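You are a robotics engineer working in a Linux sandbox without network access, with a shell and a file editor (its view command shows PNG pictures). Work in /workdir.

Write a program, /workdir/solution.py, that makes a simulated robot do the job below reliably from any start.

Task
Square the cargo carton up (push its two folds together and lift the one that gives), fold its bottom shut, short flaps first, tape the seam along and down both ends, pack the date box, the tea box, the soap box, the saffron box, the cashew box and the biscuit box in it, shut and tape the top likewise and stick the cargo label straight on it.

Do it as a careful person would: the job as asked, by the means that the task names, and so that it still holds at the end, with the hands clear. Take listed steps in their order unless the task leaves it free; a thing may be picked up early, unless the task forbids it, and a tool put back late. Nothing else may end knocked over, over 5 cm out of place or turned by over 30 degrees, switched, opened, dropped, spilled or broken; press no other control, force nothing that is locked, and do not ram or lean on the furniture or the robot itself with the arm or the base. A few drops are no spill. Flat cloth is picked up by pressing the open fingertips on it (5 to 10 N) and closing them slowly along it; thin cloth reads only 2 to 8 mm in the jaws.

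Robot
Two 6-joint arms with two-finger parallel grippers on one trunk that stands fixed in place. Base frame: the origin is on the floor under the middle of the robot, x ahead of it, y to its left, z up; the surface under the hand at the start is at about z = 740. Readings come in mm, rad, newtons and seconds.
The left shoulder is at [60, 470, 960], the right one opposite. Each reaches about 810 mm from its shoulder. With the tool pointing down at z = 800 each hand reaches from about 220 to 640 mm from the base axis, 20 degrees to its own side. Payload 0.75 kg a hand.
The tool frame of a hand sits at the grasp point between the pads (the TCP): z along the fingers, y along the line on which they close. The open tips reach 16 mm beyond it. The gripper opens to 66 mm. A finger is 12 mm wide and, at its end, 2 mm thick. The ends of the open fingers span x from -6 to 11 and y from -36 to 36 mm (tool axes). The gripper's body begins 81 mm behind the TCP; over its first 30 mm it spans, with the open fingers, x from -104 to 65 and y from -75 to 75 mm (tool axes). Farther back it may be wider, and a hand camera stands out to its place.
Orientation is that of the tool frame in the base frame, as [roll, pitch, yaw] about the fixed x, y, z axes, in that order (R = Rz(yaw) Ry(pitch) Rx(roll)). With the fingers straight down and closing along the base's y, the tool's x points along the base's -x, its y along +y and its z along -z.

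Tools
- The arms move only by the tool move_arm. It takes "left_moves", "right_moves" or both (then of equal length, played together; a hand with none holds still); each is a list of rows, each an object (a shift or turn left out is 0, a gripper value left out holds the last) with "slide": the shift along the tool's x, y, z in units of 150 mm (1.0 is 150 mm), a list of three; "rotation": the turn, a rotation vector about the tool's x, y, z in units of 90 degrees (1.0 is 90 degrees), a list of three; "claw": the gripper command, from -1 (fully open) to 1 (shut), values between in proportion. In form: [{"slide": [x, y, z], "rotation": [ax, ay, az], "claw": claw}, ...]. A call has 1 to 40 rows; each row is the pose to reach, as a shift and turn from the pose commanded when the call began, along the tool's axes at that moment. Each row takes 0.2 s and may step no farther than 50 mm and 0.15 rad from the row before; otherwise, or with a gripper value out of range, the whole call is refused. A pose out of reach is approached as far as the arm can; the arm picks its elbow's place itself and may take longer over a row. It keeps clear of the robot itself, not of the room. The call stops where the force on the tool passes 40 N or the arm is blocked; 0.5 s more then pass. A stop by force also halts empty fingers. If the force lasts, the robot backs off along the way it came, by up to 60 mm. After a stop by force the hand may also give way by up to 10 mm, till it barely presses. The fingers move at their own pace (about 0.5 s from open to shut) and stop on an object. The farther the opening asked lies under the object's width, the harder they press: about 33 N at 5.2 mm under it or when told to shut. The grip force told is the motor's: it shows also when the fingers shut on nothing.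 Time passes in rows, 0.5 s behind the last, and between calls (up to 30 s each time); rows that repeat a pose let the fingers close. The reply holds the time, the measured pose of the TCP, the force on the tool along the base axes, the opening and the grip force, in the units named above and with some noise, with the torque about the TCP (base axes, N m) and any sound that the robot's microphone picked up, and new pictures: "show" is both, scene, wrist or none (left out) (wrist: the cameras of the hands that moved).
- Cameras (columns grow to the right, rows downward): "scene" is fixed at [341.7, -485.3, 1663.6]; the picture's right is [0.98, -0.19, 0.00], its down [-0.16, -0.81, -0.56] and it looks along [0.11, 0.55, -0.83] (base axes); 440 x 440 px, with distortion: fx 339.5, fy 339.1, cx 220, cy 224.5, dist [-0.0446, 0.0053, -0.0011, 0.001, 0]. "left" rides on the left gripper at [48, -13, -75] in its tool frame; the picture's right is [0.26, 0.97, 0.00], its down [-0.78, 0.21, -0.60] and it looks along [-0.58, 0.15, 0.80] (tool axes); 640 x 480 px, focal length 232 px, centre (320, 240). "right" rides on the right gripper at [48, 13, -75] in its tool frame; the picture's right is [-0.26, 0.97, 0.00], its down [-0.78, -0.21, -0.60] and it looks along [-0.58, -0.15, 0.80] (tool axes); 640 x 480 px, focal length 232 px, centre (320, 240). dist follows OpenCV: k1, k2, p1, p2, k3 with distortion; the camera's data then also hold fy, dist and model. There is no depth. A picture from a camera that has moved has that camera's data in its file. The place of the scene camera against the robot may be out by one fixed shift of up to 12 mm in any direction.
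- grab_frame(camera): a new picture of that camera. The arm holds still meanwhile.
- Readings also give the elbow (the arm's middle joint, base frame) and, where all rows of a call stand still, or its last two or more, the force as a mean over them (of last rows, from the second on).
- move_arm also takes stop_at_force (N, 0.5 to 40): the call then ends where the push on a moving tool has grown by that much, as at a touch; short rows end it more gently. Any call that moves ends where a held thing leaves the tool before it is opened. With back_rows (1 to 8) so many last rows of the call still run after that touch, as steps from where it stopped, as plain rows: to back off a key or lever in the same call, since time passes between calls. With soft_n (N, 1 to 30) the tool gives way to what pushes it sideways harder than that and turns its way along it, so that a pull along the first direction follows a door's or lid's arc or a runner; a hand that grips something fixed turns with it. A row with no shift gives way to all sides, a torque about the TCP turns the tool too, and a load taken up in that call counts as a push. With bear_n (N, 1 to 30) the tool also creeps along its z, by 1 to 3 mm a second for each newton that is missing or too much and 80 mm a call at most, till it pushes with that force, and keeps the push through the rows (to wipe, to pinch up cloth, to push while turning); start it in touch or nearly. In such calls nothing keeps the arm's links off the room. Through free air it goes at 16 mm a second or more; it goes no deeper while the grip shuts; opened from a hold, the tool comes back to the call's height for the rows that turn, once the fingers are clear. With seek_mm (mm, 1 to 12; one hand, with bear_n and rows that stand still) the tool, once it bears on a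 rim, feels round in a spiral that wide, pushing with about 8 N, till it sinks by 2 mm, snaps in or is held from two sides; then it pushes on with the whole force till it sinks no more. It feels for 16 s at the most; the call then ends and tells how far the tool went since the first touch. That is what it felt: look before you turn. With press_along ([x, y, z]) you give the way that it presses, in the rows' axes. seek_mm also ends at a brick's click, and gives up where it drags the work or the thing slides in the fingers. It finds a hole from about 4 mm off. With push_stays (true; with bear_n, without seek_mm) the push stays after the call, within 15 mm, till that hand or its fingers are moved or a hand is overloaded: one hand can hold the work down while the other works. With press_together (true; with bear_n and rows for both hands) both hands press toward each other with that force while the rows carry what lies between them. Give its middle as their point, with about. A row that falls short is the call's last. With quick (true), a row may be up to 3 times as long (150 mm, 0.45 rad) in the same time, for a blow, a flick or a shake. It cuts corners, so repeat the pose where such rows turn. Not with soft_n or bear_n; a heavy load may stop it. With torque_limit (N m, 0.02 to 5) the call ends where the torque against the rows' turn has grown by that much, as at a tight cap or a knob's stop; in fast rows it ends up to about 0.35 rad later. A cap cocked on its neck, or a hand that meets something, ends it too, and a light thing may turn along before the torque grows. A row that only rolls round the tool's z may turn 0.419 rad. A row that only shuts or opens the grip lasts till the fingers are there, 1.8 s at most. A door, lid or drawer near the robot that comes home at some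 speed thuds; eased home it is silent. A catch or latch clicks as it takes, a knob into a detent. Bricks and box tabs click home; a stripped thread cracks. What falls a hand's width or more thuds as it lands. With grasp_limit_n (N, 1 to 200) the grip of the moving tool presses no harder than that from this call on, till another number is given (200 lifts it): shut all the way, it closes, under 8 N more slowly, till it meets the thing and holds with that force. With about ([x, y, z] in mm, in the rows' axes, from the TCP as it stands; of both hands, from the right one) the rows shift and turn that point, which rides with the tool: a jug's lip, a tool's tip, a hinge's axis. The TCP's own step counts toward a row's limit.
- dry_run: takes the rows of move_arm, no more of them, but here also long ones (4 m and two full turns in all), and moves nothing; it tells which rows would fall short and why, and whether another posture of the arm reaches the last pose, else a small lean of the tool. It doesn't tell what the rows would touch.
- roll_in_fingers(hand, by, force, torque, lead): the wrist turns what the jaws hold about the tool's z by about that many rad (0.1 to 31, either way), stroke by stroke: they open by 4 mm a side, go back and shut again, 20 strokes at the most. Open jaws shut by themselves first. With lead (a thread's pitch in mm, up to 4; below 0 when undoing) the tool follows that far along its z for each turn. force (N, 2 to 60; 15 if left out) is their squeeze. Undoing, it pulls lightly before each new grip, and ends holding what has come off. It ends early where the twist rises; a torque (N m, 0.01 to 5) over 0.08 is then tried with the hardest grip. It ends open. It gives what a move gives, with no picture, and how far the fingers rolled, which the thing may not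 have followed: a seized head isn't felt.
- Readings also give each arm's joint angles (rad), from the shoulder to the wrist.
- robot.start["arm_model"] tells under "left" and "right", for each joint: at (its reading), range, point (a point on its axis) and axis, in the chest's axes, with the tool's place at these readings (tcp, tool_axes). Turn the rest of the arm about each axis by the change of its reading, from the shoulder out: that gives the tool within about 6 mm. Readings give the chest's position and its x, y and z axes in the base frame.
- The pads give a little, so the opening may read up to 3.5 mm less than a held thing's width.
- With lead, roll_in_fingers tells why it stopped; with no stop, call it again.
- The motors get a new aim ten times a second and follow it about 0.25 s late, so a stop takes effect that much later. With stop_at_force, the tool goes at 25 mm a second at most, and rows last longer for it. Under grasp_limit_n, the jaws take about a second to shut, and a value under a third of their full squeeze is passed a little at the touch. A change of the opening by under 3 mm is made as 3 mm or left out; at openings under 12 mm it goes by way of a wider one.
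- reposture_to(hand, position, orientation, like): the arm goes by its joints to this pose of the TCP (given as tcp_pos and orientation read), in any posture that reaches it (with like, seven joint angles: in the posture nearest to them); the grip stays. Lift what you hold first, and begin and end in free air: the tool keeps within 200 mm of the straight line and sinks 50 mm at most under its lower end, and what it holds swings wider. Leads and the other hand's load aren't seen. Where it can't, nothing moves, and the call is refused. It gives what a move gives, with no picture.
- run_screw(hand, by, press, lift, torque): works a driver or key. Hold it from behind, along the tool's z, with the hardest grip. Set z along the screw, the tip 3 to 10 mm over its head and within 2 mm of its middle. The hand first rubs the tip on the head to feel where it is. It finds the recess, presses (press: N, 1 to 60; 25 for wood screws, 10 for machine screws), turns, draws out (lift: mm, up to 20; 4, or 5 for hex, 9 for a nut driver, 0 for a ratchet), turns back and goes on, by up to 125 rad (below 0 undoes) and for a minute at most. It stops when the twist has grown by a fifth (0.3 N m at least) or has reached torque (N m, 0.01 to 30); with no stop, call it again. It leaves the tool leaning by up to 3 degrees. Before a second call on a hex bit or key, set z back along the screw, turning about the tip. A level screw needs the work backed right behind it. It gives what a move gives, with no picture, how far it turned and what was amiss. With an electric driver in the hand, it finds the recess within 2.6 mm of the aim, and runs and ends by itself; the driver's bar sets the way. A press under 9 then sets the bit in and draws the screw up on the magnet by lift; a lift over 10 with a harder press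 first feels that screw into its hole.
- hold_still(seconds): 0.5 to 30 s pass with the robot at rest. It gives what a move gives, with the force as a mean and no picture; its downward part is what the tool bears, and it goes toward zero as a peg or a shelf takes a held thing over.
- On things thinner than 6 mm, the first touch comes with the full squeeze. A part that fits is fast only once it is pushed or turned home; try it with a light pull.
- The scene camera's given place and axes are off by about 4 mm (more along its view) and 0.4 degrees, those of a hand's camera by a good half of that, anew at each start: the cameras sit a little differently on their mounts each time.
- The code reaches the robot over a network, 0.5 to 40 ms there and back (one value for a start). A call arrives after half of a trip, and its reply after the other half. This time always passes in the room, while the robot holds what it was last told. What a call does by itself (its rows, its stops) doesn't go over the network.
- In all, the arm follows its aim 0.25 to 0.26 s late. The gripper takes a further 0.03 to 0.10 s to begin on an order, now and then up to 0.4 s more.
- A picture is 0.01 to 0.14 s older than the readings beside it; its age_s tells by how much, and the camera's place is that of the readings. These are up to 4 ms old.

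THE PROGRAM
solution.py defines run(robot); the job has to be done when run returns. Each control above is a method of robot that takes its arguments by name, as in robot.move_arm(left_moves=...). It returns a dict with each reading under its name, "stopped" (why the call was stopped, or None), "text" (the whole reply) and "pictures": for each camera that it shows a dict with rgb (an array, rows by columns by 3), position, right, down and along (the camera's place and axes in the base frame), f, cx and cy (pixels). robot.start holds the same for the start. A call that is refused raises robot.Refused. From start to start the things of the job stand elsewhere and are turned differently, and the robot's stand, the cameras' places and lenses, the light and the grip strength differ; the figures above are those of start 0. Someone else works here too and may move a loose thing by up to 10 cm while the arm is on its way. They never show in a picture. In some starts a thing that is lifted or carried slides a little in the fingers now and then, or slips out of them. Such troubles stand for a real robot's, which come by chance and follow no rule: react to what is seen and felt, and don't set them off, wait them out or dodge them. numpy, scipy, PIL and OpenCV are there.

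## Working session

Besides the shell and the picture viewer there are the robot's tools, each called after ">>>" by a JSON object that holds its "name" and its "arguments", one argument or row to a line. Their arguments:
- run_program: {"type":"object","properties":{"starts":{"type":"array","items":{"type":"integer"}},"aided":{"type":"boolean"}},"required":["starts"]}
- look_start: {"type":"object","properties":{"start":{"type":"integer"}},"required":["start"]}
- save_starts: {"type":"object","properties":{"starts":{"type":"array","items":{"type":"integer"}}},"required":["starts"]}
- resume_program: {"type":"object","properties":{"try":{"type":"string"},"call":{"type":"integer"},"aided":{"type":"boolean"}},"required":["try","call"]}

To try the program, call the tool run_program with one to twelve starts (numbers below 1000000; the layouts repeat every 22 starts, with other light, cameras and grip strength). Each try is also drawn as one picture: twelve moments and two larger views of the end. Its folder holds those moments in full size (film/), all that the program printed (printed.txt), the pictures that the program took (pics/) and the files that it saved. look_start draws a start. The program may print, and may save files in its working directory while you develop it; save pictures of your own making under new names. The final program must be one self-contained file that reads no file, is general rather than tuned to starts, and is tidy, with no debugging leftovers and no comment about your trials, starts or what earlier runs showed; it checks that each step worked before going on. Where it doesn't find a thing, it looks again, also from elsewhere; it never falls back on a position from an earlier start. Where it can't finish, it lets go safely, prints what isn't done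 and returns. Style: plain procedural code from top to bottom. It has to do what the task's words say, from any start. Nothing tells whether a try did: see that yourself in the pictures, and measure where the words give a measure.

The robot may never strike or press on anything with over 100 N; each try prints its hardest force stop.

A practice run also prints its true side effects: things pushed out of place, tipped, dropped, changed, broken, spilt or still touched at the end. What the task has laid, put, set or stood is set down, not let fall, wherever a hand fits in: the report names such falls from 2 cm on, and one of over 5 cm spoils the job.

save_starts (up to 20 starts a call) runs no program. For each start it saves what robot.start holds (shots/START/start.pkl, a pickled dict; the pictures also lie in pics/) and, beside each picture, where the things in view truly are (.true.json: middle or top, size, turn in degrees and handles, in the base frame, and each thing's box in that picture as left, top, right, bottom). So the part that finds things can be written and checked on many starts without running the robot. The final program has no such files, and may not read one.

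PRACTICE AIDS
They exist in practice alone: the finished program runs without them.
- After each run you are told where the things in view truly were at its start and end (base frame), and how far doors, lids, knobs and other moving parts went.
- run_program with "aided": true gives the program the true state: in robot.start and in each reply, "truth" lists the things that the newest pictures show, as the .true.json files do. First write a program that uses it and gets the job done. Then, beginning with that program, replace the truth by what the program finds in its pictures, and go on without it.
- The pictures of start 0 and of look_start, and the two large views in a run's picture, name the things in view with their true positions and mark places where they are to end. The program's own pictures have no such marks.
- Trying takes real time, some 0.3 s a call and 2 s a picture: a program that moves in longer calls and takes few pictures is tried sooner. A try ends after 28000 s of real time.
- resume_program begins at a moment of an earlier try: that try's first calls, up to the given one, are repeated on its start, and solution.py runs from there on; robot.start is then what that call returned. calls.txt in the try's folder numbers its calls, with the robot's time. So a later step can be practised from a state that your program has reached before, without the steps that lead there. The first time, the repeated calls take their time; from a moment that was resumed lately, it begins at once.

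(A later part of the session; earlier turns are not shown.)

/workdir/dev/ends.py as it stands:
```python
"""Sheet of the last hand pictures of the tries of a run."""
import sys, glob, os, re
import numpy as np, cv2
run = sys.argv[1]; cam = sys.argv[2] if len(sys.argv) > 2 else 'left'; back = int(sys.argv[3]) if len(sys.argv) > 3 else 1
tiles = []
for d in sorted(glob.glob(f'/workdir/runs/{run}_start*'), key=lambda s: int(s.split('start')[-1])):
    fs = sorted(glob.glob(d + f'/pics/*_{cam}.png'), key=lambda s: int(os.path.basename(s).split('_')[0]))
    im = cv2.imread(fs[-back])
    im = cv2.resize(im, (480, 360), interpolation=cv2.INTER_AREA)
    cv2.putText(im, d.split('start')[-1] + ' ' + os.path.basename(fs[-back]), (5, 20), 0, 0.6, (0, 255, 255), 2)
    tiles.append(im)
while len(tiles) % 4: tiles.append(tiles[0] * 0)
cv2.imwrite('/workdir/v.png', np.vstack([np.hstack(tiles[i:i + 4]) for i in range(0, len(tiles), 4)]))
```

>>> {"name": "run_program", "arguments": {
  "starts": [220,221,222,223,224,225,226,227,228,229,230,231]
}}

```text
start 220: the program ran to its end; ended at 1250 s after 526 calls; force stops 0; side effects: none; picture: runs/124_start220/film.png
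truly, at the start (base frame, mm): cargo carton middle [427.0, 107.0, 742.0], turned -73.0 degrees; date box middle [347.0, 339.0, 758.0], turned -76.0 degrees; cargo carton inside top [385.0, 94.0, 828.0], turned -73.0 degrees; tea box middle [352.0, 494.0, 760.0], turned -90.0 degrees; soap box middle [657.0, 161.0, 755.0], turned 98.0 degrees; saffron box middle [480.0, 331.0, 751.0], turned -47.0 degrees; cashew box middle [605.0, 279.0, 759.0], turned 175.0 degrees; biscuit box middle [533.0, 547.0, 757.0], turned 87.0 degrees; cargo label middle [360.0, -310.0, 815.0], turned -65.0 degrees; cargo carton back bottom flap middle [387.0, -83.0, 752.0], turned to 0.0 degrees (shut 90.0, open 0.0); cargo carton back wall middle [477.0, -55.0, 752.0], turned to 178.0 degrees (shut 90.0, open 0.0); cargo carton front bottom flap middle [338.0, 80.0, 742.0], turned to 0.0 degrees (shut 90.0, open 0.0); cargo carton left bottom flap middle [331.0, 115.0, 749.0], turned to 0.0 degrees (shut 90.0, open 0.0); cargo carton left wall middle [417.0, 141.0, 749.0], turned to 2.0 degrees (shut 90.0, open 0.0); cargo carton back top flap middle [567.0, -28.0, 752.0], turned to 0.0 degrees (shut 90.0, open 0.0); label feeder middle [383.0, -299.0, 777.0], turned -65.0 degrees
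truly, at the end (base frame, mm): cargo carton middle [447.0, 29.0, 792.0], turned -32.0 degrees; cargo label middle [377.0, -80.0, 845.0], turned 58.0 degrees; label feeder middle [383.0, -299.0, 777.0], turned -65.0 degrees; cargo carton back wall middle [356.0, -119.0, 792.0], turned to 90.5 degrees (shut 90.0, open 0.0); cargo carton back top flap middle [379.0, -82.0, 843.0], turned to 90.2 degrees (shut 90.0, open 0.0); cargo carton right top flap middle [468.0, -87.0, 839.0], turned to 90.0 degrees (shut 90.0, open 0.0); cargo carton right wall middle [505.0, -109.0, 792.0], turned to 89.5 degrees (shut 90.0, open 0.0)
truly, parts that move: cargo carton back bottom flap turns from 90 (shut) to 0 (open) degrees: 0 at the start, -2.4 to 90.3 on the way, 90 at the end; cargo carton back wall turns from 90 (shut) to 0 (open) degrees: 178 at the start, 45 to 178 on the way, 90.5 at the end; cargo carton front bottom flap turns from 90 (shut) to 0 (open) degrees: 0 at the start, -1.5 to 90.3 on the way, 90 at the end; cargo carton left bottom flap turns from 90 (shut) to 0 (open) degrees: 0 at the start, 0 to 117.3 on the way, 89.7 at the end; cargo carton left wall turns from 90 (shut) to 0 (open) degrees: 2 at the start, 2 to 105.2 on the way, 89.5 at the end; cargo carton back top flap turns from 90 (shut) to 0 (open) degrees: 0 at the start, -2.6 to 90.3 on the way, 90.2 at the end; cargo carton left top flap turns from 90 (shut) to 0 (open) degrees: 0 at the start, 0 to 114 on the way, 90 at the end; cargo carton front top flap turns from 90 (shut) to 0 (open) degrees: 0 at the start, 0 to 90.3 on the way, 90.2 at the end
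The carton is packed, taped and labelled.

start 221: the program ran to its end; ended at 1133 s after 494 calls; force stops 0; side effects: none; picture: runs/124_start221/film.png
truly, at the start (base frame, mm): cargo carton middle [430.0, 120.0, 742.0], turned -99.0 degrees; date box middle [340.0, 359.0, 758.0], turned -89.0 degrees; cargo carton inside top [386.0, 127.0, 828.0], turned -99.0 degrees; tea box middle [338.0, 503.0, 760.0], turned 104.0 degrees; soap box middle [477.0, 490.0, 755.0], turned -65.0 degrees; saffron box middle [623.0, 468.0, 751.0], turned 160.0 degrees; cashew box middle [508.0, 305.0, 759.0], turned 14.0 degrees; biscuit box middle [724.0, 366.0, 757.0], turned -143.0 degrees; cargo label middle [371.0, -295.0, 815.0], turned -60.0 degrees; cargo carton back bottom flap middle [311.0, -34.0, 752.0], turned to 0.0 degrees (shut 90.0, open 0.0); cargo carton right bottom flap middle [310.0, -69.0, 745.0], turned to -0.0 degrees (shut 90.0, open 0.0); cargo carton front bottom flap middle [337.0, 134.0, 742.0], turned to 0.0 degrees (shut 90.0, open 0.0); cargo carton back wall middle [404.0, -48.0, 752.0], turned to 178.0 degrees (shut 90.0, open 0.0); cargo carton left bottom flap middle [346.0, 168.0, 749.0], turned to 0.0 degrees (shut 90.0, open 0.0); cargo carton right wall middle [399.0, -83.0, 745.0], turned to 2.0 degrees (shut 90.0, open 0.0); cargo carton left wall middle [435.0, 155.0, 749.0], turned to 2.0 degrees (shut 90.0, open 0.0)
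truly, at the end (base frame, mm): cargo label middle [392.0, -80.0, 845.0], turned 61.0 degrees; label feeder middle [393.0, -282.0, 777.0], turned -60.0 degrees; cargo carton back wall middle [368.0, -121.0, 792.0], turned to 90.5 degrees (shut 90.0, open 0.0); cargo carton back top flap middle [390.0, -84.0, 843.0], turned to 90.2 degrees (shut 90.0, open 0.0); cargo carton right top flap middle [479.0, -87.0, 839.0], turned to 90.0 degrees (shut 90.0, open 0.0); red tape gun middle [628.0, -368.0, 769.0], turned 64.0 degrees
truly, parts that move: cargo carton back bottom flap turns from 90 (shut) to 0 (open) degrees: 0 at the start, -2.6 to 90.3 on the way, 90 at the end; cargo carton right bottom flap turns from 90 (shut) to 0 (open) degrees: -0 at the start, -0 to 111.3 on the way, 89.7 at the end; cargo carton front bottom flap turns from 90 (shut) to 0 (open) degrees: 0 at the start, -1.5 to 90.3 on the way, 90 at the end; cargo carton back wall turns from 90 (shut) to 0 (open) degrees: 178 at the start, 45 to 178 on the way, 90.5 at the end; cargo carton left bottom flap turns from 90 (shut) to 0 (open) degrees: 0 at the start, 0 to 114.6 on the way, 89.7 at the end; cargo carton right wall turns from 90 (shut) to 0 (open) degrees: 2 at the start, 2 to 135 on the way, 89.5 at the end; cargo carton left wall turns from 90 (shut) to 0 (open) degrees: 2 at the start, 2 to 108.7 on the way, 89.5 at the end; cargo carton left top flap turns from 90 (shut) to 0 (open) degrees: 0 at the start, 0 to 113.1 on the way, 90 at the end
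The carton is packed, taped and labelled.

start 222: the program ran to its end; ended at 1115 s after 475 calls; force stops 0; side effects: none; picture: runs/124_start222/film.png
truly, at the start (base frame, mm): cargo carton middle [429.0, 113.0, 742.0], turned -90.0 degrees; date box middle [290.0, 383.0, 758.0], turned 61.0 degrees; cargo carton inside top [385.0, 113.0, 828.0], turned -90.0 degrees; tea box middle [294.0, 512.0, 760.0], turned -140.0 degrees; soap box middle [408.0, 487.0, 755.0], turned -170.0 degrees; saffron box middle [554.0, 280.0, 751.0], turned -179.0 degrees; cashew box middle [462.0, 308.0, 759.0], turned 63.0 degrees; biscuit box middle [582.0, 381.0, 757.0], turned -111.0 degrees; cargo label middle [302.0, -287.0, 815.0], turned -119.0 degrees; cargo carton back bottom flap middle [334.0, -56.0, 752.0], turned to 0.0 degrees (shut 90.0, open 0.0); cargo carton back wall middle [428.0, -57.0, 752.0], turned to 178.0 degrees (shut 90.0, open 0.0); cargo carton front bottom flap middle [335.0, 113.0, 742.0], turned to 0.0 degrees (shut 90.0, open 0.0); cargo carton left bottom flap middle [339.0, 149.0, 749.0], turned to 0.0 degrees (shut 90.0, open 0.0); cargo carton left wall middle [429.0, 148.0, 749.0], turned to 2.0 degrees (shut 90.0, open 0.0); cargo carton back top flap middle [522.0, -58.0, 752.0], turned to 0.0 degrees (shut 90.0, open 0.0); cargo carton front top flap middle [523.0, 112.0, 742.0], turned to 0.0 degrees (shut 90.0, open 0.0)
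truly, at the end (base frame, mm): cargo carton middle [450.0, 28.0, 792.0], turned -33.0 degrees; cargo label middle [375.0, -77.0, 845.0], turned 58.0 degrees; label feeder middle [325.0, -300.0, 777.0], turned -119.0 degrees; cargo carton back wall middle [356.0, -118.0, 792.0], turned to 90.5 degrees (shut 90.0, open 0.0); cargo carton back top flap middle [380.0, -82.0, 843.0], turned to 90.2 degrees (shut 90.0, open 0.0); cargo carton right top flap middle [469.0, -88.0, 839.0], turned to 90.0 degrees (shut 90.0, open 0.0); red tape gun middle [633.0, -384.0, 769.0], turned 64.0 degrees; cargo carton right wall middle [505.0, -112.0, 792.0], turned to 89.5 degrees (shut 90.0, open 0.0)
truly, parts that move: cargo carton back bottom flap turns from 90 (shut) to 0 (open) degrees: 0 at the start, -2.6 to 90.3 on the way, 90 at the end; cargo carton back wall turns from 90 (shut) to 0 (open) degrees: 178 at the start, 45 to 178 on the way, 90.5 at the end; cargo carton front bottom flap turns from 90 (shut) to 0 (open) degrees: 0 at the start, -1.5 to 90.3 on the way, 90 at the end; cargo carton left bottom flap turns from 90 (shut) to 0 (open) degrees: 0 at the start, 0 to 110.7 on the way, 89.7 at the end; cargo carton left wall turns from 90 (shut) to 0 (open) degrees: 2 at the start, 2 to 107.3 on the way, 89.5 at the end; cargo carton back top flap turns from 90 (shut) to 0 (open) degrees: 0 at the start, -1.8 to 90.3 on the way, 90.2 at the end; cargo carton front top flap turns from 90 (shut) to 0 (open) degrees: 0 at the start, 0 to 90.3 on the way, 90.2 at the end; cargo carton left top flap turns from 90 (shut) to 0 (open) degrees: 0 at the start, 0 to 113.9 on the way, 90 at the end
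The carton is packed, taped and labelled.

start 223: the program ran to its end; ended at 1091 s after 494 calls; force stops 0; side effects: none; picture: runs/124_start223/film.png
truly, at the start (base frame, mm): cargo carton middle [370.0, 135.0, 742.0], turned -90.0 degrees; date box middle [521.0, 504.0, 758.0], turned 2.0 degrees; cargo carton inside top [325.0, 135.0, 828.0], turned -90.0 degrees; tea box middle [239.0, 525.0, 760.0], turned 174.0 degrees; soap box middle [248.0, 326.0, 755.0], turned -170.0 degrees; saffron box middle [358.0, 539.0, 751.0], turned 24.0 degrees; cashew box middle [583.0, 352.0, 759.0], turned -19.0 degrees; biscuit box middle [385.0, 344.0, 757.0], turned 34.0 degrees; cargo label middle [270.0, -265.0, 815.0], turned -90.0 degrees; cargo carton back bottom flap middle [276.0, -35.0, 752.0], turned to 0.0 degrees (shut 90.0, open 0.0); cargo carton back wall middle [370.0, -35.0, 752.0], turned to 178.0 degrees (shut 90.0, open 0.0); cargo carton front bottom flap middle [276.0, 135.0, 742.0], turned to 0.0 degrees (shut 90.0, open 0.0); cargo carton left bottom flap middle [280.0, 170.0, 749.0], turned to 0.0 degrees (shut 90.0, open 0.0); cargo carton left wall middle [370.0, 170.0, 749.0], turned to 2.0 degrees (shut 90.0, open 0.0); cargo carton back top flap middle [464.0, -35.0, 752.0], turned to 0.0 degrees (shut 90.0, open 0.0); cargo carton front top flap middle [464.0, 135.0, 742.0], turned to 0.0 degrees (shut 90.0, open 0.0)
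truly, at the end (base frame, mm): cargo carton middle [451.0, 32.0, 792.0], turned -32.0 degrees; cargo label middle [382.0, -76.0, 846.0], turned 61.0 degrees; label feeder middle [296.0, -265.0, 777.0], turned -90.0 degrees; red tape gun middle [526.0, -370.0, 769.0], turned 80.0 degrees; cargo carton back wall middle [361.0, -116.0, 792.0], turned to 90.5 degrees (shut 90.0, open 0.0); cargo carton back top flap middle [383.0, -79.0, 843.0], turned to 90.2 degrees (shut 90.0, open 0.0); cargo carton right top flap middle [473.0, -84.0, 839.0], turned to 90.0 degrees (shut 90.0, open 0.0)
truly, parts that move: cargo carton back bottom flap turns from 90 (shut) to 0 (open) degrees: 0 at the start, -2.5 to 90.3 on the way, 90 at the end; cargo carton back wall turns from 90 (shut) to 0 (open) degrees: 178 at the start, 45 to 178 on the way, 90.5 at the end; cargo carton front bottom flap turns from 90 (shut) to 0 (open) degrees: 0 at the start, -1.5 to 90.3 on the way, 90 at the end; cargo carton left bottom flap turns from 90 (shut) to 0 (open) degrees: 0 at the start, 0 to 111.4 on the way, 89.7 at the end; cargo carton left wall turns from 90 (shut) to 0 (open) degrees: 2 at the start, 2 to 109.1 on the way, 89.5 at the end; cargo carton back top flap turns from 90 (shut) to 0 (open) degrees: 0 at the start, -2.2 to 90.3 on the way, 90.2 at the end; cargo carton front top flap turns from 90 (shut) to 0 (open) degrees: 0 at the start, 0 to 90.3 on the way, 90.2 at the end; cargo carton left top flap turns from 90 (shut) to 0 (open) degrees: 0 at the start, 0 to 113 on the way, 90 at the end
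The carton is packed, taped and labelled.

start 224: the program ran to its end; ended at 1199 s after 493 calls; force stops 0; side effects: none; picture: runs/124_start224/film.png
truly, at the start (base frame, mm): cargo carton middle [420.0, 135.0, 742.0], turned -90.0 degrees; date box middle [324.0, 538.0, 758.0], turned -164.0 degrees; cargo carton inside top [375.0, 135.0, 828.0], turned -90.0 degrees; tea box middle [292.0, 448.0, 760.0], turned 0.0 degrees; soap box middle [536.0, 332.0, 755.0], turned 65.0 degrees; saffron box middle [446.0, 390.0, 751.0], turned 57.0 degrees; cashew box middle [449.0, 533.0, 759.0], turned -35.0 degrees; biscuit box middle [617.0, 482.0, 757.0], turned -31.0 degrees; cargo label middle [320.0, -265.0, 815.0], turned -90.0 degrees; cargo carton back bottom flap middle [326.0, -35.0, 752.0], turned to 0.0 degrees (shut 90.0, open 0.0); cargo carton back wall middle [420.0, -35.0, 752.0], turned to 178.0 degrees (shut 90.0, open 0.0); cargo carton front bottom flap middle [326.0, 135.0, 742.0], turned to 0.0 degrees (shut 90.0, open 0.0); cargo carton left bottom flap middle [330.0, 170.0, 749.0], turned to 0.0 degrees (shut 90.0, open 0.0); cargo carton left wall middle [420.0, 170.0, 749.0], turned to 2.0 degrees (shut 90.0, open 0.0); cargo carton back top flap middle [514.0, -35.0, 752.0], turned to 0.0 degrees (shut 90.0, open 0.0); cargo carton front top flap middle [514.0, 135.0, 742.0], turned to 0.0 degrees (shut 90.0, open 0.0)
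truly, at the end (base frame, mm): cargo carton middle [452.0, 32.0, 792.0], turned -33.0 degrees; cargo label middle [380.0, -73.0, 845.0], turned 58.0 degrees; label feeder middle [346.0, -265.0, 777.0], turned -90.0 degrees; red tape gun middle [572.0, -373.0, 769.0], turned 79.0 degrees; cargo carton back wall middle [359.0, -115.0, 792.0], turned to 90.5 degrees (shut 90.0, open 0.0); cargo carton back top flap middle [382.0, -78.0, 843.0], turned to 90.3 degrees (shut 90.0, open 0.0); cargo carton right top flap middle [471.0, -84.0, 839.0], turned to 90.0 degrees (shut 90.0, open 0.0)
truly, parts that move: cargo carton back bottom flap turns from 90 (shut) to 0 (open) degrees: 0 at the start, -2.6 to 90.3 on the way, 90 at the end; cargo carton back wall turns from 90 (shut) to 0 (open) degrees: 178 at the start, 45 to 178 on the way, 90.5 at the end; cargo carton front bottom flap turns from 90 (shut) to 0 (open) degrees: 0 at the start, -1.5 to 90.3 on the way, 90 at the end; cargo carton left bottom flap turns from 90 (shut) to 0 (open) degrees: 0 at the start, 0 to 110.3 on the way, 89.7 at the end; cargo carton left wall turns from 90 (shut) to 0 (open) degrees: 2 at the start, 2 to 108.7 on the way, 89.5 at the end; cargo carton back top flap turns from 90 (shut) to 0 (open) degrees: 0 at the start, -2.4 to 90.3 on the way, 90.3 at the end; cargo carton front top flap turns from 90 (shut) to 0 (open) degrees: 0 at the start, 0 to 90.3 on the way, 90.2 at the end; cargo carton left top flap turns from 90 (shut) to 0 (open) degrees: 0 at the start, 0 to 110.7 on the way, 90 at the end
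The carton is packed, taped and labelled.

start 225: the program ran to its end; ended at 1336 s after 502 calls; force stops 0; side effects: none; picture: runs/124_start225/film.png
truly, at the start (base frame, mm): cargo carton middle [391.0, 111.0, 742.0], turned -79.0 degrees; date box middle [371.0, 381.0, 758.0], turned -1.0 degrees; cargo carton inside top [348.0, 102.0, 828.0], turned -79.0 degrees; tea box middle [385.0, 488.0, 760.0], turned -61.0 degrees; soap box middle [492.0, 331.0, 755.0], turned 116.0 degrees; saffron box middle [520.0, 480.0, 751.0], turned 95.0 degrees; cashew box middle [629.0, 328.0, 759.0], turned -159.0 degrees; biscuit box middle [660.0, 454.0, 757.0], turned 52.0 degrees; cargo label middle [411.0, -323.0, 815.0], turned -65.0 degrees; cargo carton front bottom flap middle [299.0, 93.0, 742.0], turned to 0.0 degrees (shut 90.0, open 0.0); cargo carton left bottom flap middle [296.0, 128.0, 749.0], turned to 0.0 degrees (shut 90.0, open 0.0); cargo carton back bottom flap middle [333.0, -74.0, 752.0], turned to 0.0 degrees (shut 90.0, open 0.0); cargo carton left wall middle [384.0, 146.0, 749.0], turned to 2.0 degrees (shut 90.0, open 0.0); cargo carton back wall middle [425.0, -55.0, 752.0], turned to 178.0 degrees (shut 90.0, open 0.0); cargo carton front top flap middle [483.0, 130.0, 742.0], turned to 0.0 degrees (shut 90.0, open 0.0); cargo carton left top flap middle [473.0, 163.0, 749.0], turned to 0.0 degrees (shut 90.0, open 0.0)
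truly, at the end (base frame, mm): cargo carton middle [441.0, 28.0, 792.0], turned -31.0 degrees; cargo label middle [374.0, -79.0, 845.0], turned 58.0 degrees; label feeder middle [434.0, -312.0, 777.0], turned -66.0 degrees; cargo carton back wall middle [353.0, -121.0, 792.0], turned to 90.5 degrees (shut 90.0, open 0.0); cargo carton back top flap middle [375.0, -84.0, 843.0], turned to 90.3 degrees (shut 90.0, open 0.0); cargo carton right top flap middle [464.0, -88.0, 839.0], turned to 90.0 degrees (shut 90.0, open 0.0)
truly, parts that move: cargo carton front bottom flap turns from 90 (shut) to 0 (open) degrees: 0 at the start, -1.5 to 90.3 on the way, 90 at the end; cargo carton left bottom flap turns from 90 (shut) to 0 (open) degrees: 0 at the start, 0 to 111.6 on the way, 89.7 at the end; cargo carton back bottom flap turns from 90 (shut) to 0 (open) degrees: 0 at the start, -2.4 to 90.3 on the way, 90 at the end; cargo carton left wall turns from 90 (shut) to 0 (open) degrees: 2 at the start, 2 to 135 on the way, 89.5 at the end; cargo carton back wall turns from 90 (shut) to 0 (open) degrees: 178 at the start, 45 to 178 on the way, 90.5 at the end; cargo carton front top flap turns from 90 (shut) to 0 (open) degrees: 0 at the start, 0 to 90.3 on the way, 90.2 at the end; cargo carton left top flap turns from 90 (shut) to 0 (open) degrees: 0 at the start, 0 to 112.7 on the way, 90 at the end; cargo carton back top flap turns from 90 (shut) to 0 (open) degrees: 0 at the start, -1.8 to 90.3 on the way, 90.3 at the end
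The carton is packed, taped and labelled.

start 226: the program ran to its end; ended at 1245 s after 580 calls; force stops 0; side effects: none; picture: runs/124_start226/film.png
truly, at the start (base frame, mm): cargo carton middle [370.0, 135.0, 742.0], turned -90.0 degrees; date box middle [316.0, 339.0, 758.0], turned 102.0 degrees; cargo carton inside top [325.0, 135.0, 828.0], turned -90.0 degrees; tea box middle [427.0, 528.0, 760.0], turned 2.0 degrees; soap box middle [300.0, 471.0, 755.0], turned -113.0 degrees; saffron box middle [415.0, 425.0, 751.0], turned -153.0 degrees; cashew box middle [538.0, 314.0, 759.0], turned -122.0 degrees; biscuit box middle [564.0, 505.0, 757.0], turned -43.0 degrees; cargo label middle [270.0, -265.0, 815.0], turned -90.0 degrees; cargo carton back bottom flap middle [276.0, -35.0, 752.0], turned to 0.0 degrees (shut 90.0, open 0.0); cargo carton back wall middle [370.0, -35.0, 752.0], turned to 178.0 degrees (shut 90.0, open 0.0); cargo carton front bottom flap middle [276.0, 135.0, 742.0], turned to 0.0 degrees (shut 90.0, open 0.0); cargo carton left bottom flap middle [280.0, 170.0, 749.0], turned to 0.0 degrees (shut 90.0, open 0.0); cargo carton left wall middle [370.0, 170.0, 749.0], turned to 2.0 degrees (shut 90.0, open 0.0); cargo carton back top flap middle [464.0, -35.0, 752.0], turned to 0.0 degrees (shut 90.0, open 0.0); cargo carton front top flap middle [464.0, 135.0, 742.0], turned to 0.0 degrees (shut 90.0, open 0.0)
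truly, at the end (base frame, mm): cargo label middle [377.0, -81.0, 845.0], turned 59.0 degrees; label feeder middle [296.0, -265.0, 777.0], turned -90.0 degrees; red tape gun middle [526.0, -371.0, 769.0], turned 80.0 degrees; cargo carton back wall middle [355.0, -120.0, 792.0], turned to 90.6 degrees (shut 90.0, open 0.0); cargo carton back top flap middle [378.0, -84.0, 843.0], turned to 90.2 degrees (shut 90.0, open 0.0); cargo carton right top flap middle [467.0, -88.0, 839.0], turned to 90.0 degrees (shut 90.0, open 0.0)
truly, parts that move: cargo carton back bottom flap turns from 90 (shut) to 0 (open) degrees: 0 at the start, -2.8 to 90.3 on the way, 90 at the end; cargo carton back wall turns from 90 (shut) to 0 (open) degrees: 178 at the start, 45 to 178 on the way, 90.6 at the end; cargo carton front bottom flap turns from 90 (shut) to 0 (open) degrees: 0 at the start, -1.5 to 90.3 on the way, 90 at the end; cargo carton left bottom flap turns from 90 (shut) to 0 (open) degrees: 0 at the start, 0 to 112.5 on the way, 89.7 at the end; cargo carton left wall turns from 90 (shut) to 0 (open) degrees: 2 at the start, 2 to 106.1 on the way, 89.4 at the end; cargo carton back top flap turns from 90 (shut) to 0 (open) degrees: 0 at the start, -1.3 to 90.3 on the way, 90.2 at the end; cargo carton front top flap turns from 90 (shut) to 0 (open) degrees: 0 at the start, -1.3 to 90.3 on the way, 90.2 at the end; cargo carton left top flap turns from 90 (shut) to 0 (open) degrees: 0 at the start, 0 to 112 on the way, 90 at the end
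Taping is broken off, as the tape gun slipped.
The carton is packed, taped and labelled.

start 227: the program ran to its end; ended at 1167 s after 478 calls; force stops 0; side effects: none; picture: runs/124_start227/film.png
truly, at the start (base frame, mm): cargo carton middle [370.0, 135.0, 742.0], turned -90.0 degrees; date box middle [290.0, 411.0, 758.0], turned -66.0 degrees; cargo carton inside top [325.0, 135.0, 828.0], turned -90.0 degrees; tea box middle [267.0, 519.0, 760.0], turned -13.0 degrees; soap box middle [424.0, 399.0, 755.0], turned 39.0 degrees; saffron box middle [404.0, 505.0, 751.0], turned 114.0 degrees; cashew box middle [531.0, 314.0, 759.0], turned 1.0 degrees; biscuit box middle [526.0, 511.0, 757.0], turned 32.0 degrees; cargo label middle [270.0, -265.0, 815.0], turned -90.0 degrees; cargo carton back bottom flap middle [276.0, -35.0, 752.0], turned to 0.0 degrees (shut 90.0, open 0.0); cargo carton front bottom flap middle [276.0, 135.0, 742.0], turned to 0.0 degrees (shut 90.0, open 0.0); cargo carton back wall middle [370.0, -35.0, 752.0], turned to 178.0 degrees (shut 90.0, open 0.0); cargo carton left bottom flap middle [280.0, 170.0, 749.0], turned to 0.0 degrees (shut 90.0, open 0.0); cargo carton left wall middle [370.0, 170.0, 749.0], turned to 2.0 degrees (shut 90.0, open 0.0); cargo carton back top flap middle [464.0, -35.0, 752.0], turned to 0.0 degrees (shut 90.0, open 0.0); cargo carton front top flap middle [464.0, 135.0, 742.0], turned to 0.0 degrees (shut 90.0, open 0.0)
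truly, at the end (base frame, mm): cargo carton middle [437.0, 40.0, 792.0], turned -31.0 degrees; cargo label middle [370.0, -70.0, 845.0], turned 61.0 degrees; label feeder middle [296.0, -265.0, 777.0], turned -90.0 degrees; red tape gun middle [524.0, -374.0, 769.0], turned 82.0 degrees; cargo carton back wall middle [349.0, -110.0, 792.0], turned to 90.5 degrees (shut 90.0, open 0.0); cargo carton back top flap middle [371.0, -73.0, 843.0], turned to 90.2 degrees (shut 90.0, open 0.0); cargo carton right top flap middle [460.0, -76.0, 839.0], turned to 90.0 degrees (shut 90.0, open 0.0)
truly, parts that move: cargo carton back bottom flap turns from 90 (shut) to 0 (open) degrees: 0 at the start, -2.5 to 90.3 on the way, 90 at the end; cargo carton front bottom flap turns from 90 (shut) to 0 (open) degrees: 0 at the start, -1.5 to 90.3 on the way, 90 at the end; cargo carton back wall turns from 90 (shut) to 0 (open) degrees: 178 at the start, 45 to 178 on the way, 90.5 at the end; cargo carton left bottom flap turns from 90 (shut) to 0 (open) degrees: 0 at the start, 0 to 109.6 on the way, 89.7 at the end; cargo carton left wall turns from 90 (shut) to 0 (open) degrees: 2 at the start, 2 to 107.8 on the way, 89.5 at the end; cargo carton back top flap turns from 90 (shut) to 0 (open) degrees: 0 at the start, -1.9 to 90.3 on the way, 90.2 at the end; cargo carton front top flap turns from 90 (shut) to 0 (open) degrees: 0 at the start, 0 to 90.3 on the way, 90.2 at the end; cargo carton left top flap turns from 90 (shut) to 0 (open) degrees: 0 at the start, 0 to 111.1 on the way, 90 at the end
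The carton is packed, taped and labelled.

start 228: the program ran to its end; ended at 1124 s after 482 calls; force stops 0; side effects: none; picture: runs/124_start228/film.png
truly, at the start (base frame, mm): cargo carton middle [470.0, 135.0, 742.0], turned -90.0 degrees; date box middle [332.0, 373.0, 758.0], turned -104.0 degrees; cargo carton inside top [425.0, 135.0, 828.0], turned -90.0 degrees; tea box middle [381.0, 504.0, 760.0], turned -41.0 degrees; soap box middle [436.0, 312.0, 755.0], turned -176.0 degrees; saffron box middle [507.0, 466.0, 751.0], turned -133.0 degrees; cashew box middle [668.0, 293.0, 759.0], turned -90.0 degrees; biscuit box middle [719.0, 415.0, 757.0], turned 42.0 degrees; cargo label middle [370.0, -265.0, 815.0], turned -90.0 degrees; cargo carton back bottom flap middle [376.0, -35.0, 752.0], turned to 0.0 degrees (shut 90.0, open 0.0); cargo carton right bottom flap middle [380.0, -70.0, 745.0], turned to -0.0 degrees (shut 90.0, open 0.0); cargo carton front bottom flap middle [376.0, 135.0, 742.0], turned to 0.0 degrees (shut 90.0, open 0.0); cargo carton left bottom flap middle [380.0, 170.0, 749.0], turned to 0.0 degrees (shut 90.0, open 0.0); cargo carton back wall middle [470.0, -35.0, 752.0], turned to 178.0 degrees (shut 90.0, open 0.0); cargo carton right wall middle [470.0, -70.0, 745.0], turned to 2.0 degrees (shut 90.0, open 0.0); cargo carton left wall middle [470.0, 170.0, 749.0], turned to 2.0 degrees (shut 90.0, open 0.0)
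truly, at the end (base frame, mm): cargo label middle [376.0, -84.0, 845.0], turned 57.0 degrees; label feeder middle [396.0, -265.0, 777.0], turned -90.0 degrees; cargo carton back wall middle [356.0, -120.0, 792.0], turned to 90.5 degrees (shut 90.0, open 0.0); cargo carton back top flap middle [379.0, -83.0, 843.0], turned to 90.2 degrees (shut 90.0, open 0.0); red tape gun middle [623.0, -379.0, 769.0], turned 81.0 degrees; cargo carton right top flap middle [469.0, -88.0, 839.0], turned to 90.0 degrees (shut 90.0, open 0.0)
truly, parts that move: cargo carton back bottom flap turns from 90 (shut) to 0 (open) degrees: 0 at the start, -2.6 to 90.3 on the way, 90 at the end; cargo carton right bottom flap turns from 90 (shut) to 0 (open) degrees: -0 at the start, -0 to 111.5 on the way, 89.7 at the end; cargo carton front bottom flap turns from 90 (shut) to 0 (open) degrees: 0 at the start, -1.4 to 90.3 on the way, 90 at the end; cargo carton left bottom flap turns from 90 (shut) to 0 (open) degrees: 0 at the start, 0 to 111.6 on the way, 89.7 at the end; cargo carton back wall turns from 90 (shut) to 0 (open) degrees: 178 at the start, 45 to 178 on the way, 90.5 at the end; cargo carton right wall turns from 90 (shut) to 0 (open) degrees: 2 at the start, 2 to 135 on the way, 89.5 at the end; cargo carton left wall turns from 90 (shut) to 0 (open) degrees: 2 at the start, 2 to 111.5 on the way, 89.5 at the end; cargo carton left top flap turns from 90 (shut) to 0 (open) degrees: 0 at the start, 0 to 110.4 on the way, 90 at the end
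The carton is packed, taped and labelled.

start 229: the program ran to its end; ended at 1226 s after 512 calls; force stops 0; side effects: none; picture: runs/124_start229/film.png
truly, at the start (base frame, mm): cargo carton middle [470.0, 135.0, 742.0], turned -90.0 degrees; date box middle [371.0, 329.0, 758.0], turned -19.0 degrees; cargo carton inside top [425.0, 135.0, 828.0], turned -90.0 degrees; tea box middle [377.0, 463.0, 760.0], turned 9.0 degrees; soap box middle [562.0, 521.0, 755.0], turned 177.0 degrees; saffron box middle [665.0, 215.0, 751.0], turned 65.0 degrees; cashew box middle [525.0, 334.0, 759.0], turned -3.0 degrees; biscuit box middle [581.0, 437.0, 757.0], turned 15.0 degrees; cargo label middle [370.0, -265.0, 815.0], turned -90.0 degrees; cargo carton back bottom flap middle [376.0, -35.0, 752.0], turned to 0.0 degrees (shut 90.0, open 0.0); cargo carton right bottom flap middle [380.0, -70.0, 745.0], turned to -0.0 degrees (shut 90.0, open 0.0); cargo carton front bottom flap middle [376.0, 135.0, 742.0], turned to 0.0 degrees (shut 90.0, open 0.0); cargo carton left bottom flap middle [380.0, 170.0, 749.0], turned to 0.0 degrees (shut 90.0, open 0.0); cargo carton back wall middle [470.0, -35.0, 752.0], turned to 178.0 degrees (shut 90.0, open 0.0); cargo carton right wall middle [470.0, -70.0, 745.0], turned to 2.0 degrees (shut 90.0, open 0.0); cargo carton left wall middle [470.0, 170.0, 749.0], turned to 2.0 degrees (shut 90.0, open 0.0)
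truly, at the end (base frame, mm): cargo label middle [374.0, -79.0, 845.0], turned 57.0 degrees; label feeder middle [396.0, -265.0, 777.0], turned -90.0 degrees; cargo carton back wall middle [352.0, -120.0, 792.0], turned to 90.6 degrees (shut 90.0, open 0.0); cargo carton back top flap middle [376.0, -84.0, 843.0], turned to 90.2 degrees (shut 90.0, open 0.0); cargo carton right top flap middle [465.0, -91.0, 839.0], turned to 90.0 degrees (shut 90.0, open 0.0); red tape gun middle [629.0, -379.0, 769.0], turned 82.0 degrees; cargo carton right wall middle [501.0, -114.0, 792.0], turned to 89.4 degrees (shut 90.0, open 0.0)
truly, parts that move: cargo carton back bottom flap turns from 90 (shut) to 0 (open) degrees: 0 at the start, -2.5 to 90.3 on the way, 90 at the end; cargo carton right bottom flap turns from 90 (shut) to 0 (open) degrees: -0 at the start, -0 to 111.7 on the way, 89.7 at the end; cargo carton front bottom flap turns from 90 (shut) to 0 (open) degrees: 0 at the start, -1.5 to 90.3 on the way, 90 at the end; cargo carton left bottom flap turns from 90 (shut) to 0 (open) degrees: 0 at the start, 0 to 112.4 on the way, 89.7 at the end; cargo carton back wall turns from 90 (shut) to 0 (open) degrees: 178 at the start, 45 to 178 on the way, 90.6 at the end; cargo carton right wall turns from 90 (shut) to 0 (open) degrees: 2 at the start, 2 to 135 on the way, 89.4 at the end; cargo carton left wall turns from 90 (shut) to 0 (open) degrees: 2 at the start, 2 to 108.1 on the way, 89.4 at the end; cargo carton left top flap turns from 90 (shut) to 0 (open) degrees: 0 at the start, 0 to 112.7 on the way, 90 at the end
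The carton is packed, taped and labelled.

start 230: the program ran to its end; ended at 1475 s after 545 calls; force stops 0; side effects: none; picture: runs/124_start230/film.png
truly, at the start (base frame, mm): cargo carton middle [464.0, 135.0, 742.0], turned -81.0 degrees; date box middle [304.0, 358.0, 758.0], turned 167.0 degrees; tea box middle [302.0, 529.0, 760.0], turned 18.0 degrees; soap box middle [516.0, 559.0, 755.0], turned 137.0 degrees; saffron box middle [488.0, 324.0, 751.0], turned -160.0 degrees; cashew box middle [672.0, 368.0, 759.0], turned -86.0 degrees; biscuit box middle [462.0, 410.0, 757.0], turned -14.0 degrees; cargo label middle [356.0, -259.0, 815.0], turned -108.0 degrees; cargo carton back bottom flap middle [400.0, -48.0, 752.0], turned to 0.0 degrees (shut 90.0, open 0.0); cargo carton front bottom flap middle [372.0, 119.0, 742.0], turned to 0.0 degrees (shut 90.0, open 0.0); cargo carton left bottom flap middle [370.0, 155.0, 749.0], turned to 0.0 degrees (shut 90.0, open 0.0); cargo carton back wall middle [492.0, -33.0, 752.0], turned to 178.0 degrees (shut 90.0, open 0.0); cargo carton left wall middle [459.0, 169.0, 749.0], turned to 2.0 degrees (shut 90.0, open 0.0); label feeder middle [381.0, -267.0, 777.0], turned -108.0 degrees; cargo carton back top flap middle [585.0, -17.0, 752.0], turned to 0.0 degrees (shut 90.0, open 0.0); cargo carton front top flap middle [557.0, 150.0, 742.0], turned to 0.0 degrees (shut 90.0, open 0.0)
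truly, at the end (base frame, mm): cargo carton middle [453.0, 34.0, 792.0], turned -33.0 degrees; cargo label middle [384.0, -71.0, 845.0], turned 57.0 degrees; label feeder middle [381.0, -267.0, 777.0], turned -108.0 degrees; red tape gun middle [608.0, -394.0, 769.0], turned 99.0 degrees; cargo carton back wall middle [361.0, -113.0, 792.0], turned to 90.6 degrees (shut 90.0, open 0.0); cargo carton back top flap middle [384.0, -77.0, 843.0], turned to 90.2 degrees (shut 90.0, open 0.0); cargo carton right top flap middle [473.0, -83.0, 839.0], turned to 90.0 degrees (shut 90.0, open 0.0); cargo carton right wall middle [509.0, -106.0, 792.0], turned to 89.4 degrees (shut 90.0, open 0.0)
truly, parts that move: cargo carton back bottom flap turns from 90 (shut) to 0 (open) degrees: 0 at the start, -2.7 to 90.3 on the way, 90 at the end; cargo carton front bottom flap turns from 90 (shut) to 0 (open) degrees: 0 at the start, -1.3 to 90.3 on the way, 90 at the end; cargo carton left bottom flap turns from 90 (shut) to 0 (open) degrees: 0 at the start, 0 to 110.2 on the way, 89.7 at the end; cargo carton back wall turns from 90 (shut) to 0 (open) degrees: 178 at the start, 45 to 178 on the way, 90.6 at the end; cargo carton left wall turns from 90 (shut) to 0 (open) degrees: 2 at the start, 2 to 135 on the way, 89.4 at the end; cargo carton back top flap turns from 90 (shut) to 0 (open) degrees: 0 at the start, -1.9 to 90.3 on the way, 90.2 at the end; cargo carton front top flap turns from 90 (shut) to 0 (open) degrees: 0 at the start, 0 to 90.3 on the way, 90.2 at the end; cargo carton left top flap turns from 90 (shut) to 0 (open) degrees: 0 at the start, 0 to 113.1 on the way, 90 at the end
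The carton is packed, taped and labelled.

start 231: the program ran to its end; ended at 1131 s after 478 calls; force stops 0; side effects: none; picture: runs/124_start231/film.png
truly, at the start (base frame, mm): cargo carton middle [311.0, 112.0, 742.0], turned -89.0 degrees; date box middle [289.0, 347.0, 758.0], turned -81.0 degrees; cargo carton inside top [266.0, 112.0, 828.0], turned -89.0 degrees; tea box middle [246.0, 534.0, 760.0], turned -135.0 degrees; soap box middle [415.0, 323.0, 755.0], turned -93.0 degrees; saffron box middle [369.0, 468.0, 751.0], turned -90.0 degrees; cashew box middle [502.0, 335.0, 759.0], turned 113.0 degrees; biscuit box middle [506.0, 547.0, 757.0], turned 141.0 degrees; cargo label middle [298.0, -289.0, 815.0], turned -72.0 degrees; cargo carton back wall middle [312.0, -58.0, 752.0], turned to 178.0 degrees (shut 90.0, open 0.0); cargo carton back bottom flap middle [218.0, -59.0, 752.0], turned to 0.0 degrees (shut 90.0, open 0.0); cargo carton front bottom flap middle [217.0, 111.0, 742.0], turned to 0.0 degrees (shut 90.0, open 0.0); cargo carton left wall middle [310.0, 147.0, 749.0], turned to 2.0 degrees (shut 90.0, open 0.0); cargo carton left bottom flap middle [220.0, 147.0, 749.0], turned to 0.0 degrees (shut 90.0, open 0.0); cargo carton back top flap middle [406.0, -57.0, 752.0], turned to 0.0 degrees (shut 90.0, open 0.0); cargo carton front top flap middle [405.0, 113.0, 742.0], turned to 0.0 degrees (shut 90.0, open 0.0)
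truly, at the end (base frame, mm): cargo label middle [375.0, -83.0, 845.0], turned 57.0 degrees; label feeder middle [323.0, -281.0, 777.0], turned -72.0 degrees; cargo carton back wall middle [356.0, -122.0, 792.0], turned to 90.5 degrees (shut 90.0, open 0.0); cargo carton back top flap middle [379.0, -86.0, 843.0], turned to 90.2 degrees (shut 90.0, open 0.0); red tape gun middle [611.0, -379.0, 769.0], turned 68.0 degrees; cargo carton right top flap middle [468.0, -92.0, 839.0], turned to 90.0 degrees (shut 90.0, open 0.0); cargo carton right wall middle [505.0, -116.0, 792.0], turned to 89.5 degrees (shut 90.0, open 0.0)
truly, parts that move: cargo carton back wall turns from 90 (shut) to 0 (open) degrees: 178 at the start, 45 to 178 on the way, 90.5 at the end; cargo carton back bottom flap turns from 90 (shut) to 0 (open) degrees: 0 at the start, -2.6 to 90.3 on the way, 90 at the end; cargo carton front bottom flap turns from 90 (shut) to 0 (open) degrees: 0 at the start, -1.5 to 90.3 on the way, 90 at the end; cargo carton left wall turns from 90 (shut) to 0 (open) degrees: 2 at the start, 2 to 103.5 on the way, 89.5 at the end; cargo carton left bottom flap turns from 90 (shut) to 0 (open) degrees: 0 at the start, 0 to 112.5 on the way, 89.7 at the end; cargo carton back top flap turns from 90 (shut) to 0 (open) degrees: 0 at the start, -1.7 to 90.3 on the way, 90.2 at the end; cargo carton front top flap turns from 90 (shut) to 0 (open) degrees: 0 at the start, 0 to 90.3 on the way, 90.2 at the end; cargo carton left top flap turns from 90 (shut) to 0 (open) degrees: 0 at the start, 0 to 112.6 on the way, 90 at the end
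The carton is packed, taped and labelled.
```

```bash
cd /workdir; rm -f v.png v2.png; timeout 100 python dev/chk.py 124; cp v.png m1.png; python dev/ends.py 124 left 1; cp v.png m2.png
```

```text
220 inside 7 [30 19 28 19 19 19] first 271 tape views [2, 2, 2, 2] last 154
221 inside 7 [34 19 19 19 19 22] first 247 tape views [2, 2, 2, 2] last 144
222 inside 7 [19 19 19 19 19 19] first 251 tape views [2, 2, 2, 2] last 143
223 inside 7 [19 19 29 19 19 19] first 255 tape views [2, 2, 2, 2] last 148
224 inside 7 [19 19 19 19 19 19] first 261 tape views [2, 2, 2, 2] last 151
225 inside 7 [19 19 19 19 19 19] first 262 tape views [2, 2, 2, 2] last 159
226 inside 7 [19 29 19 19 22 19] first 341 tape views [4, 4, 2, 2] last 142
227 inside 7 [19 19 19 19 19 19] first 256 tape views [2, 2, 2, 2] last 142
228 inside 7 [19 19 19 19 19 19] first 254 tape views [2, 2, 2, 2] last 147
229 inside 7 [35 19 19 28 19 19] first 251 tape views [2, 2, 2, 2] last 153
230 inside 8 [19 11 21 19 19 19 19] first 280 tape views [2, 2, 2, 2] last 173
231 inside 7 [19 19 19 19 19 19] first 253 tape views [2, 2, 2, 2] last 145
```

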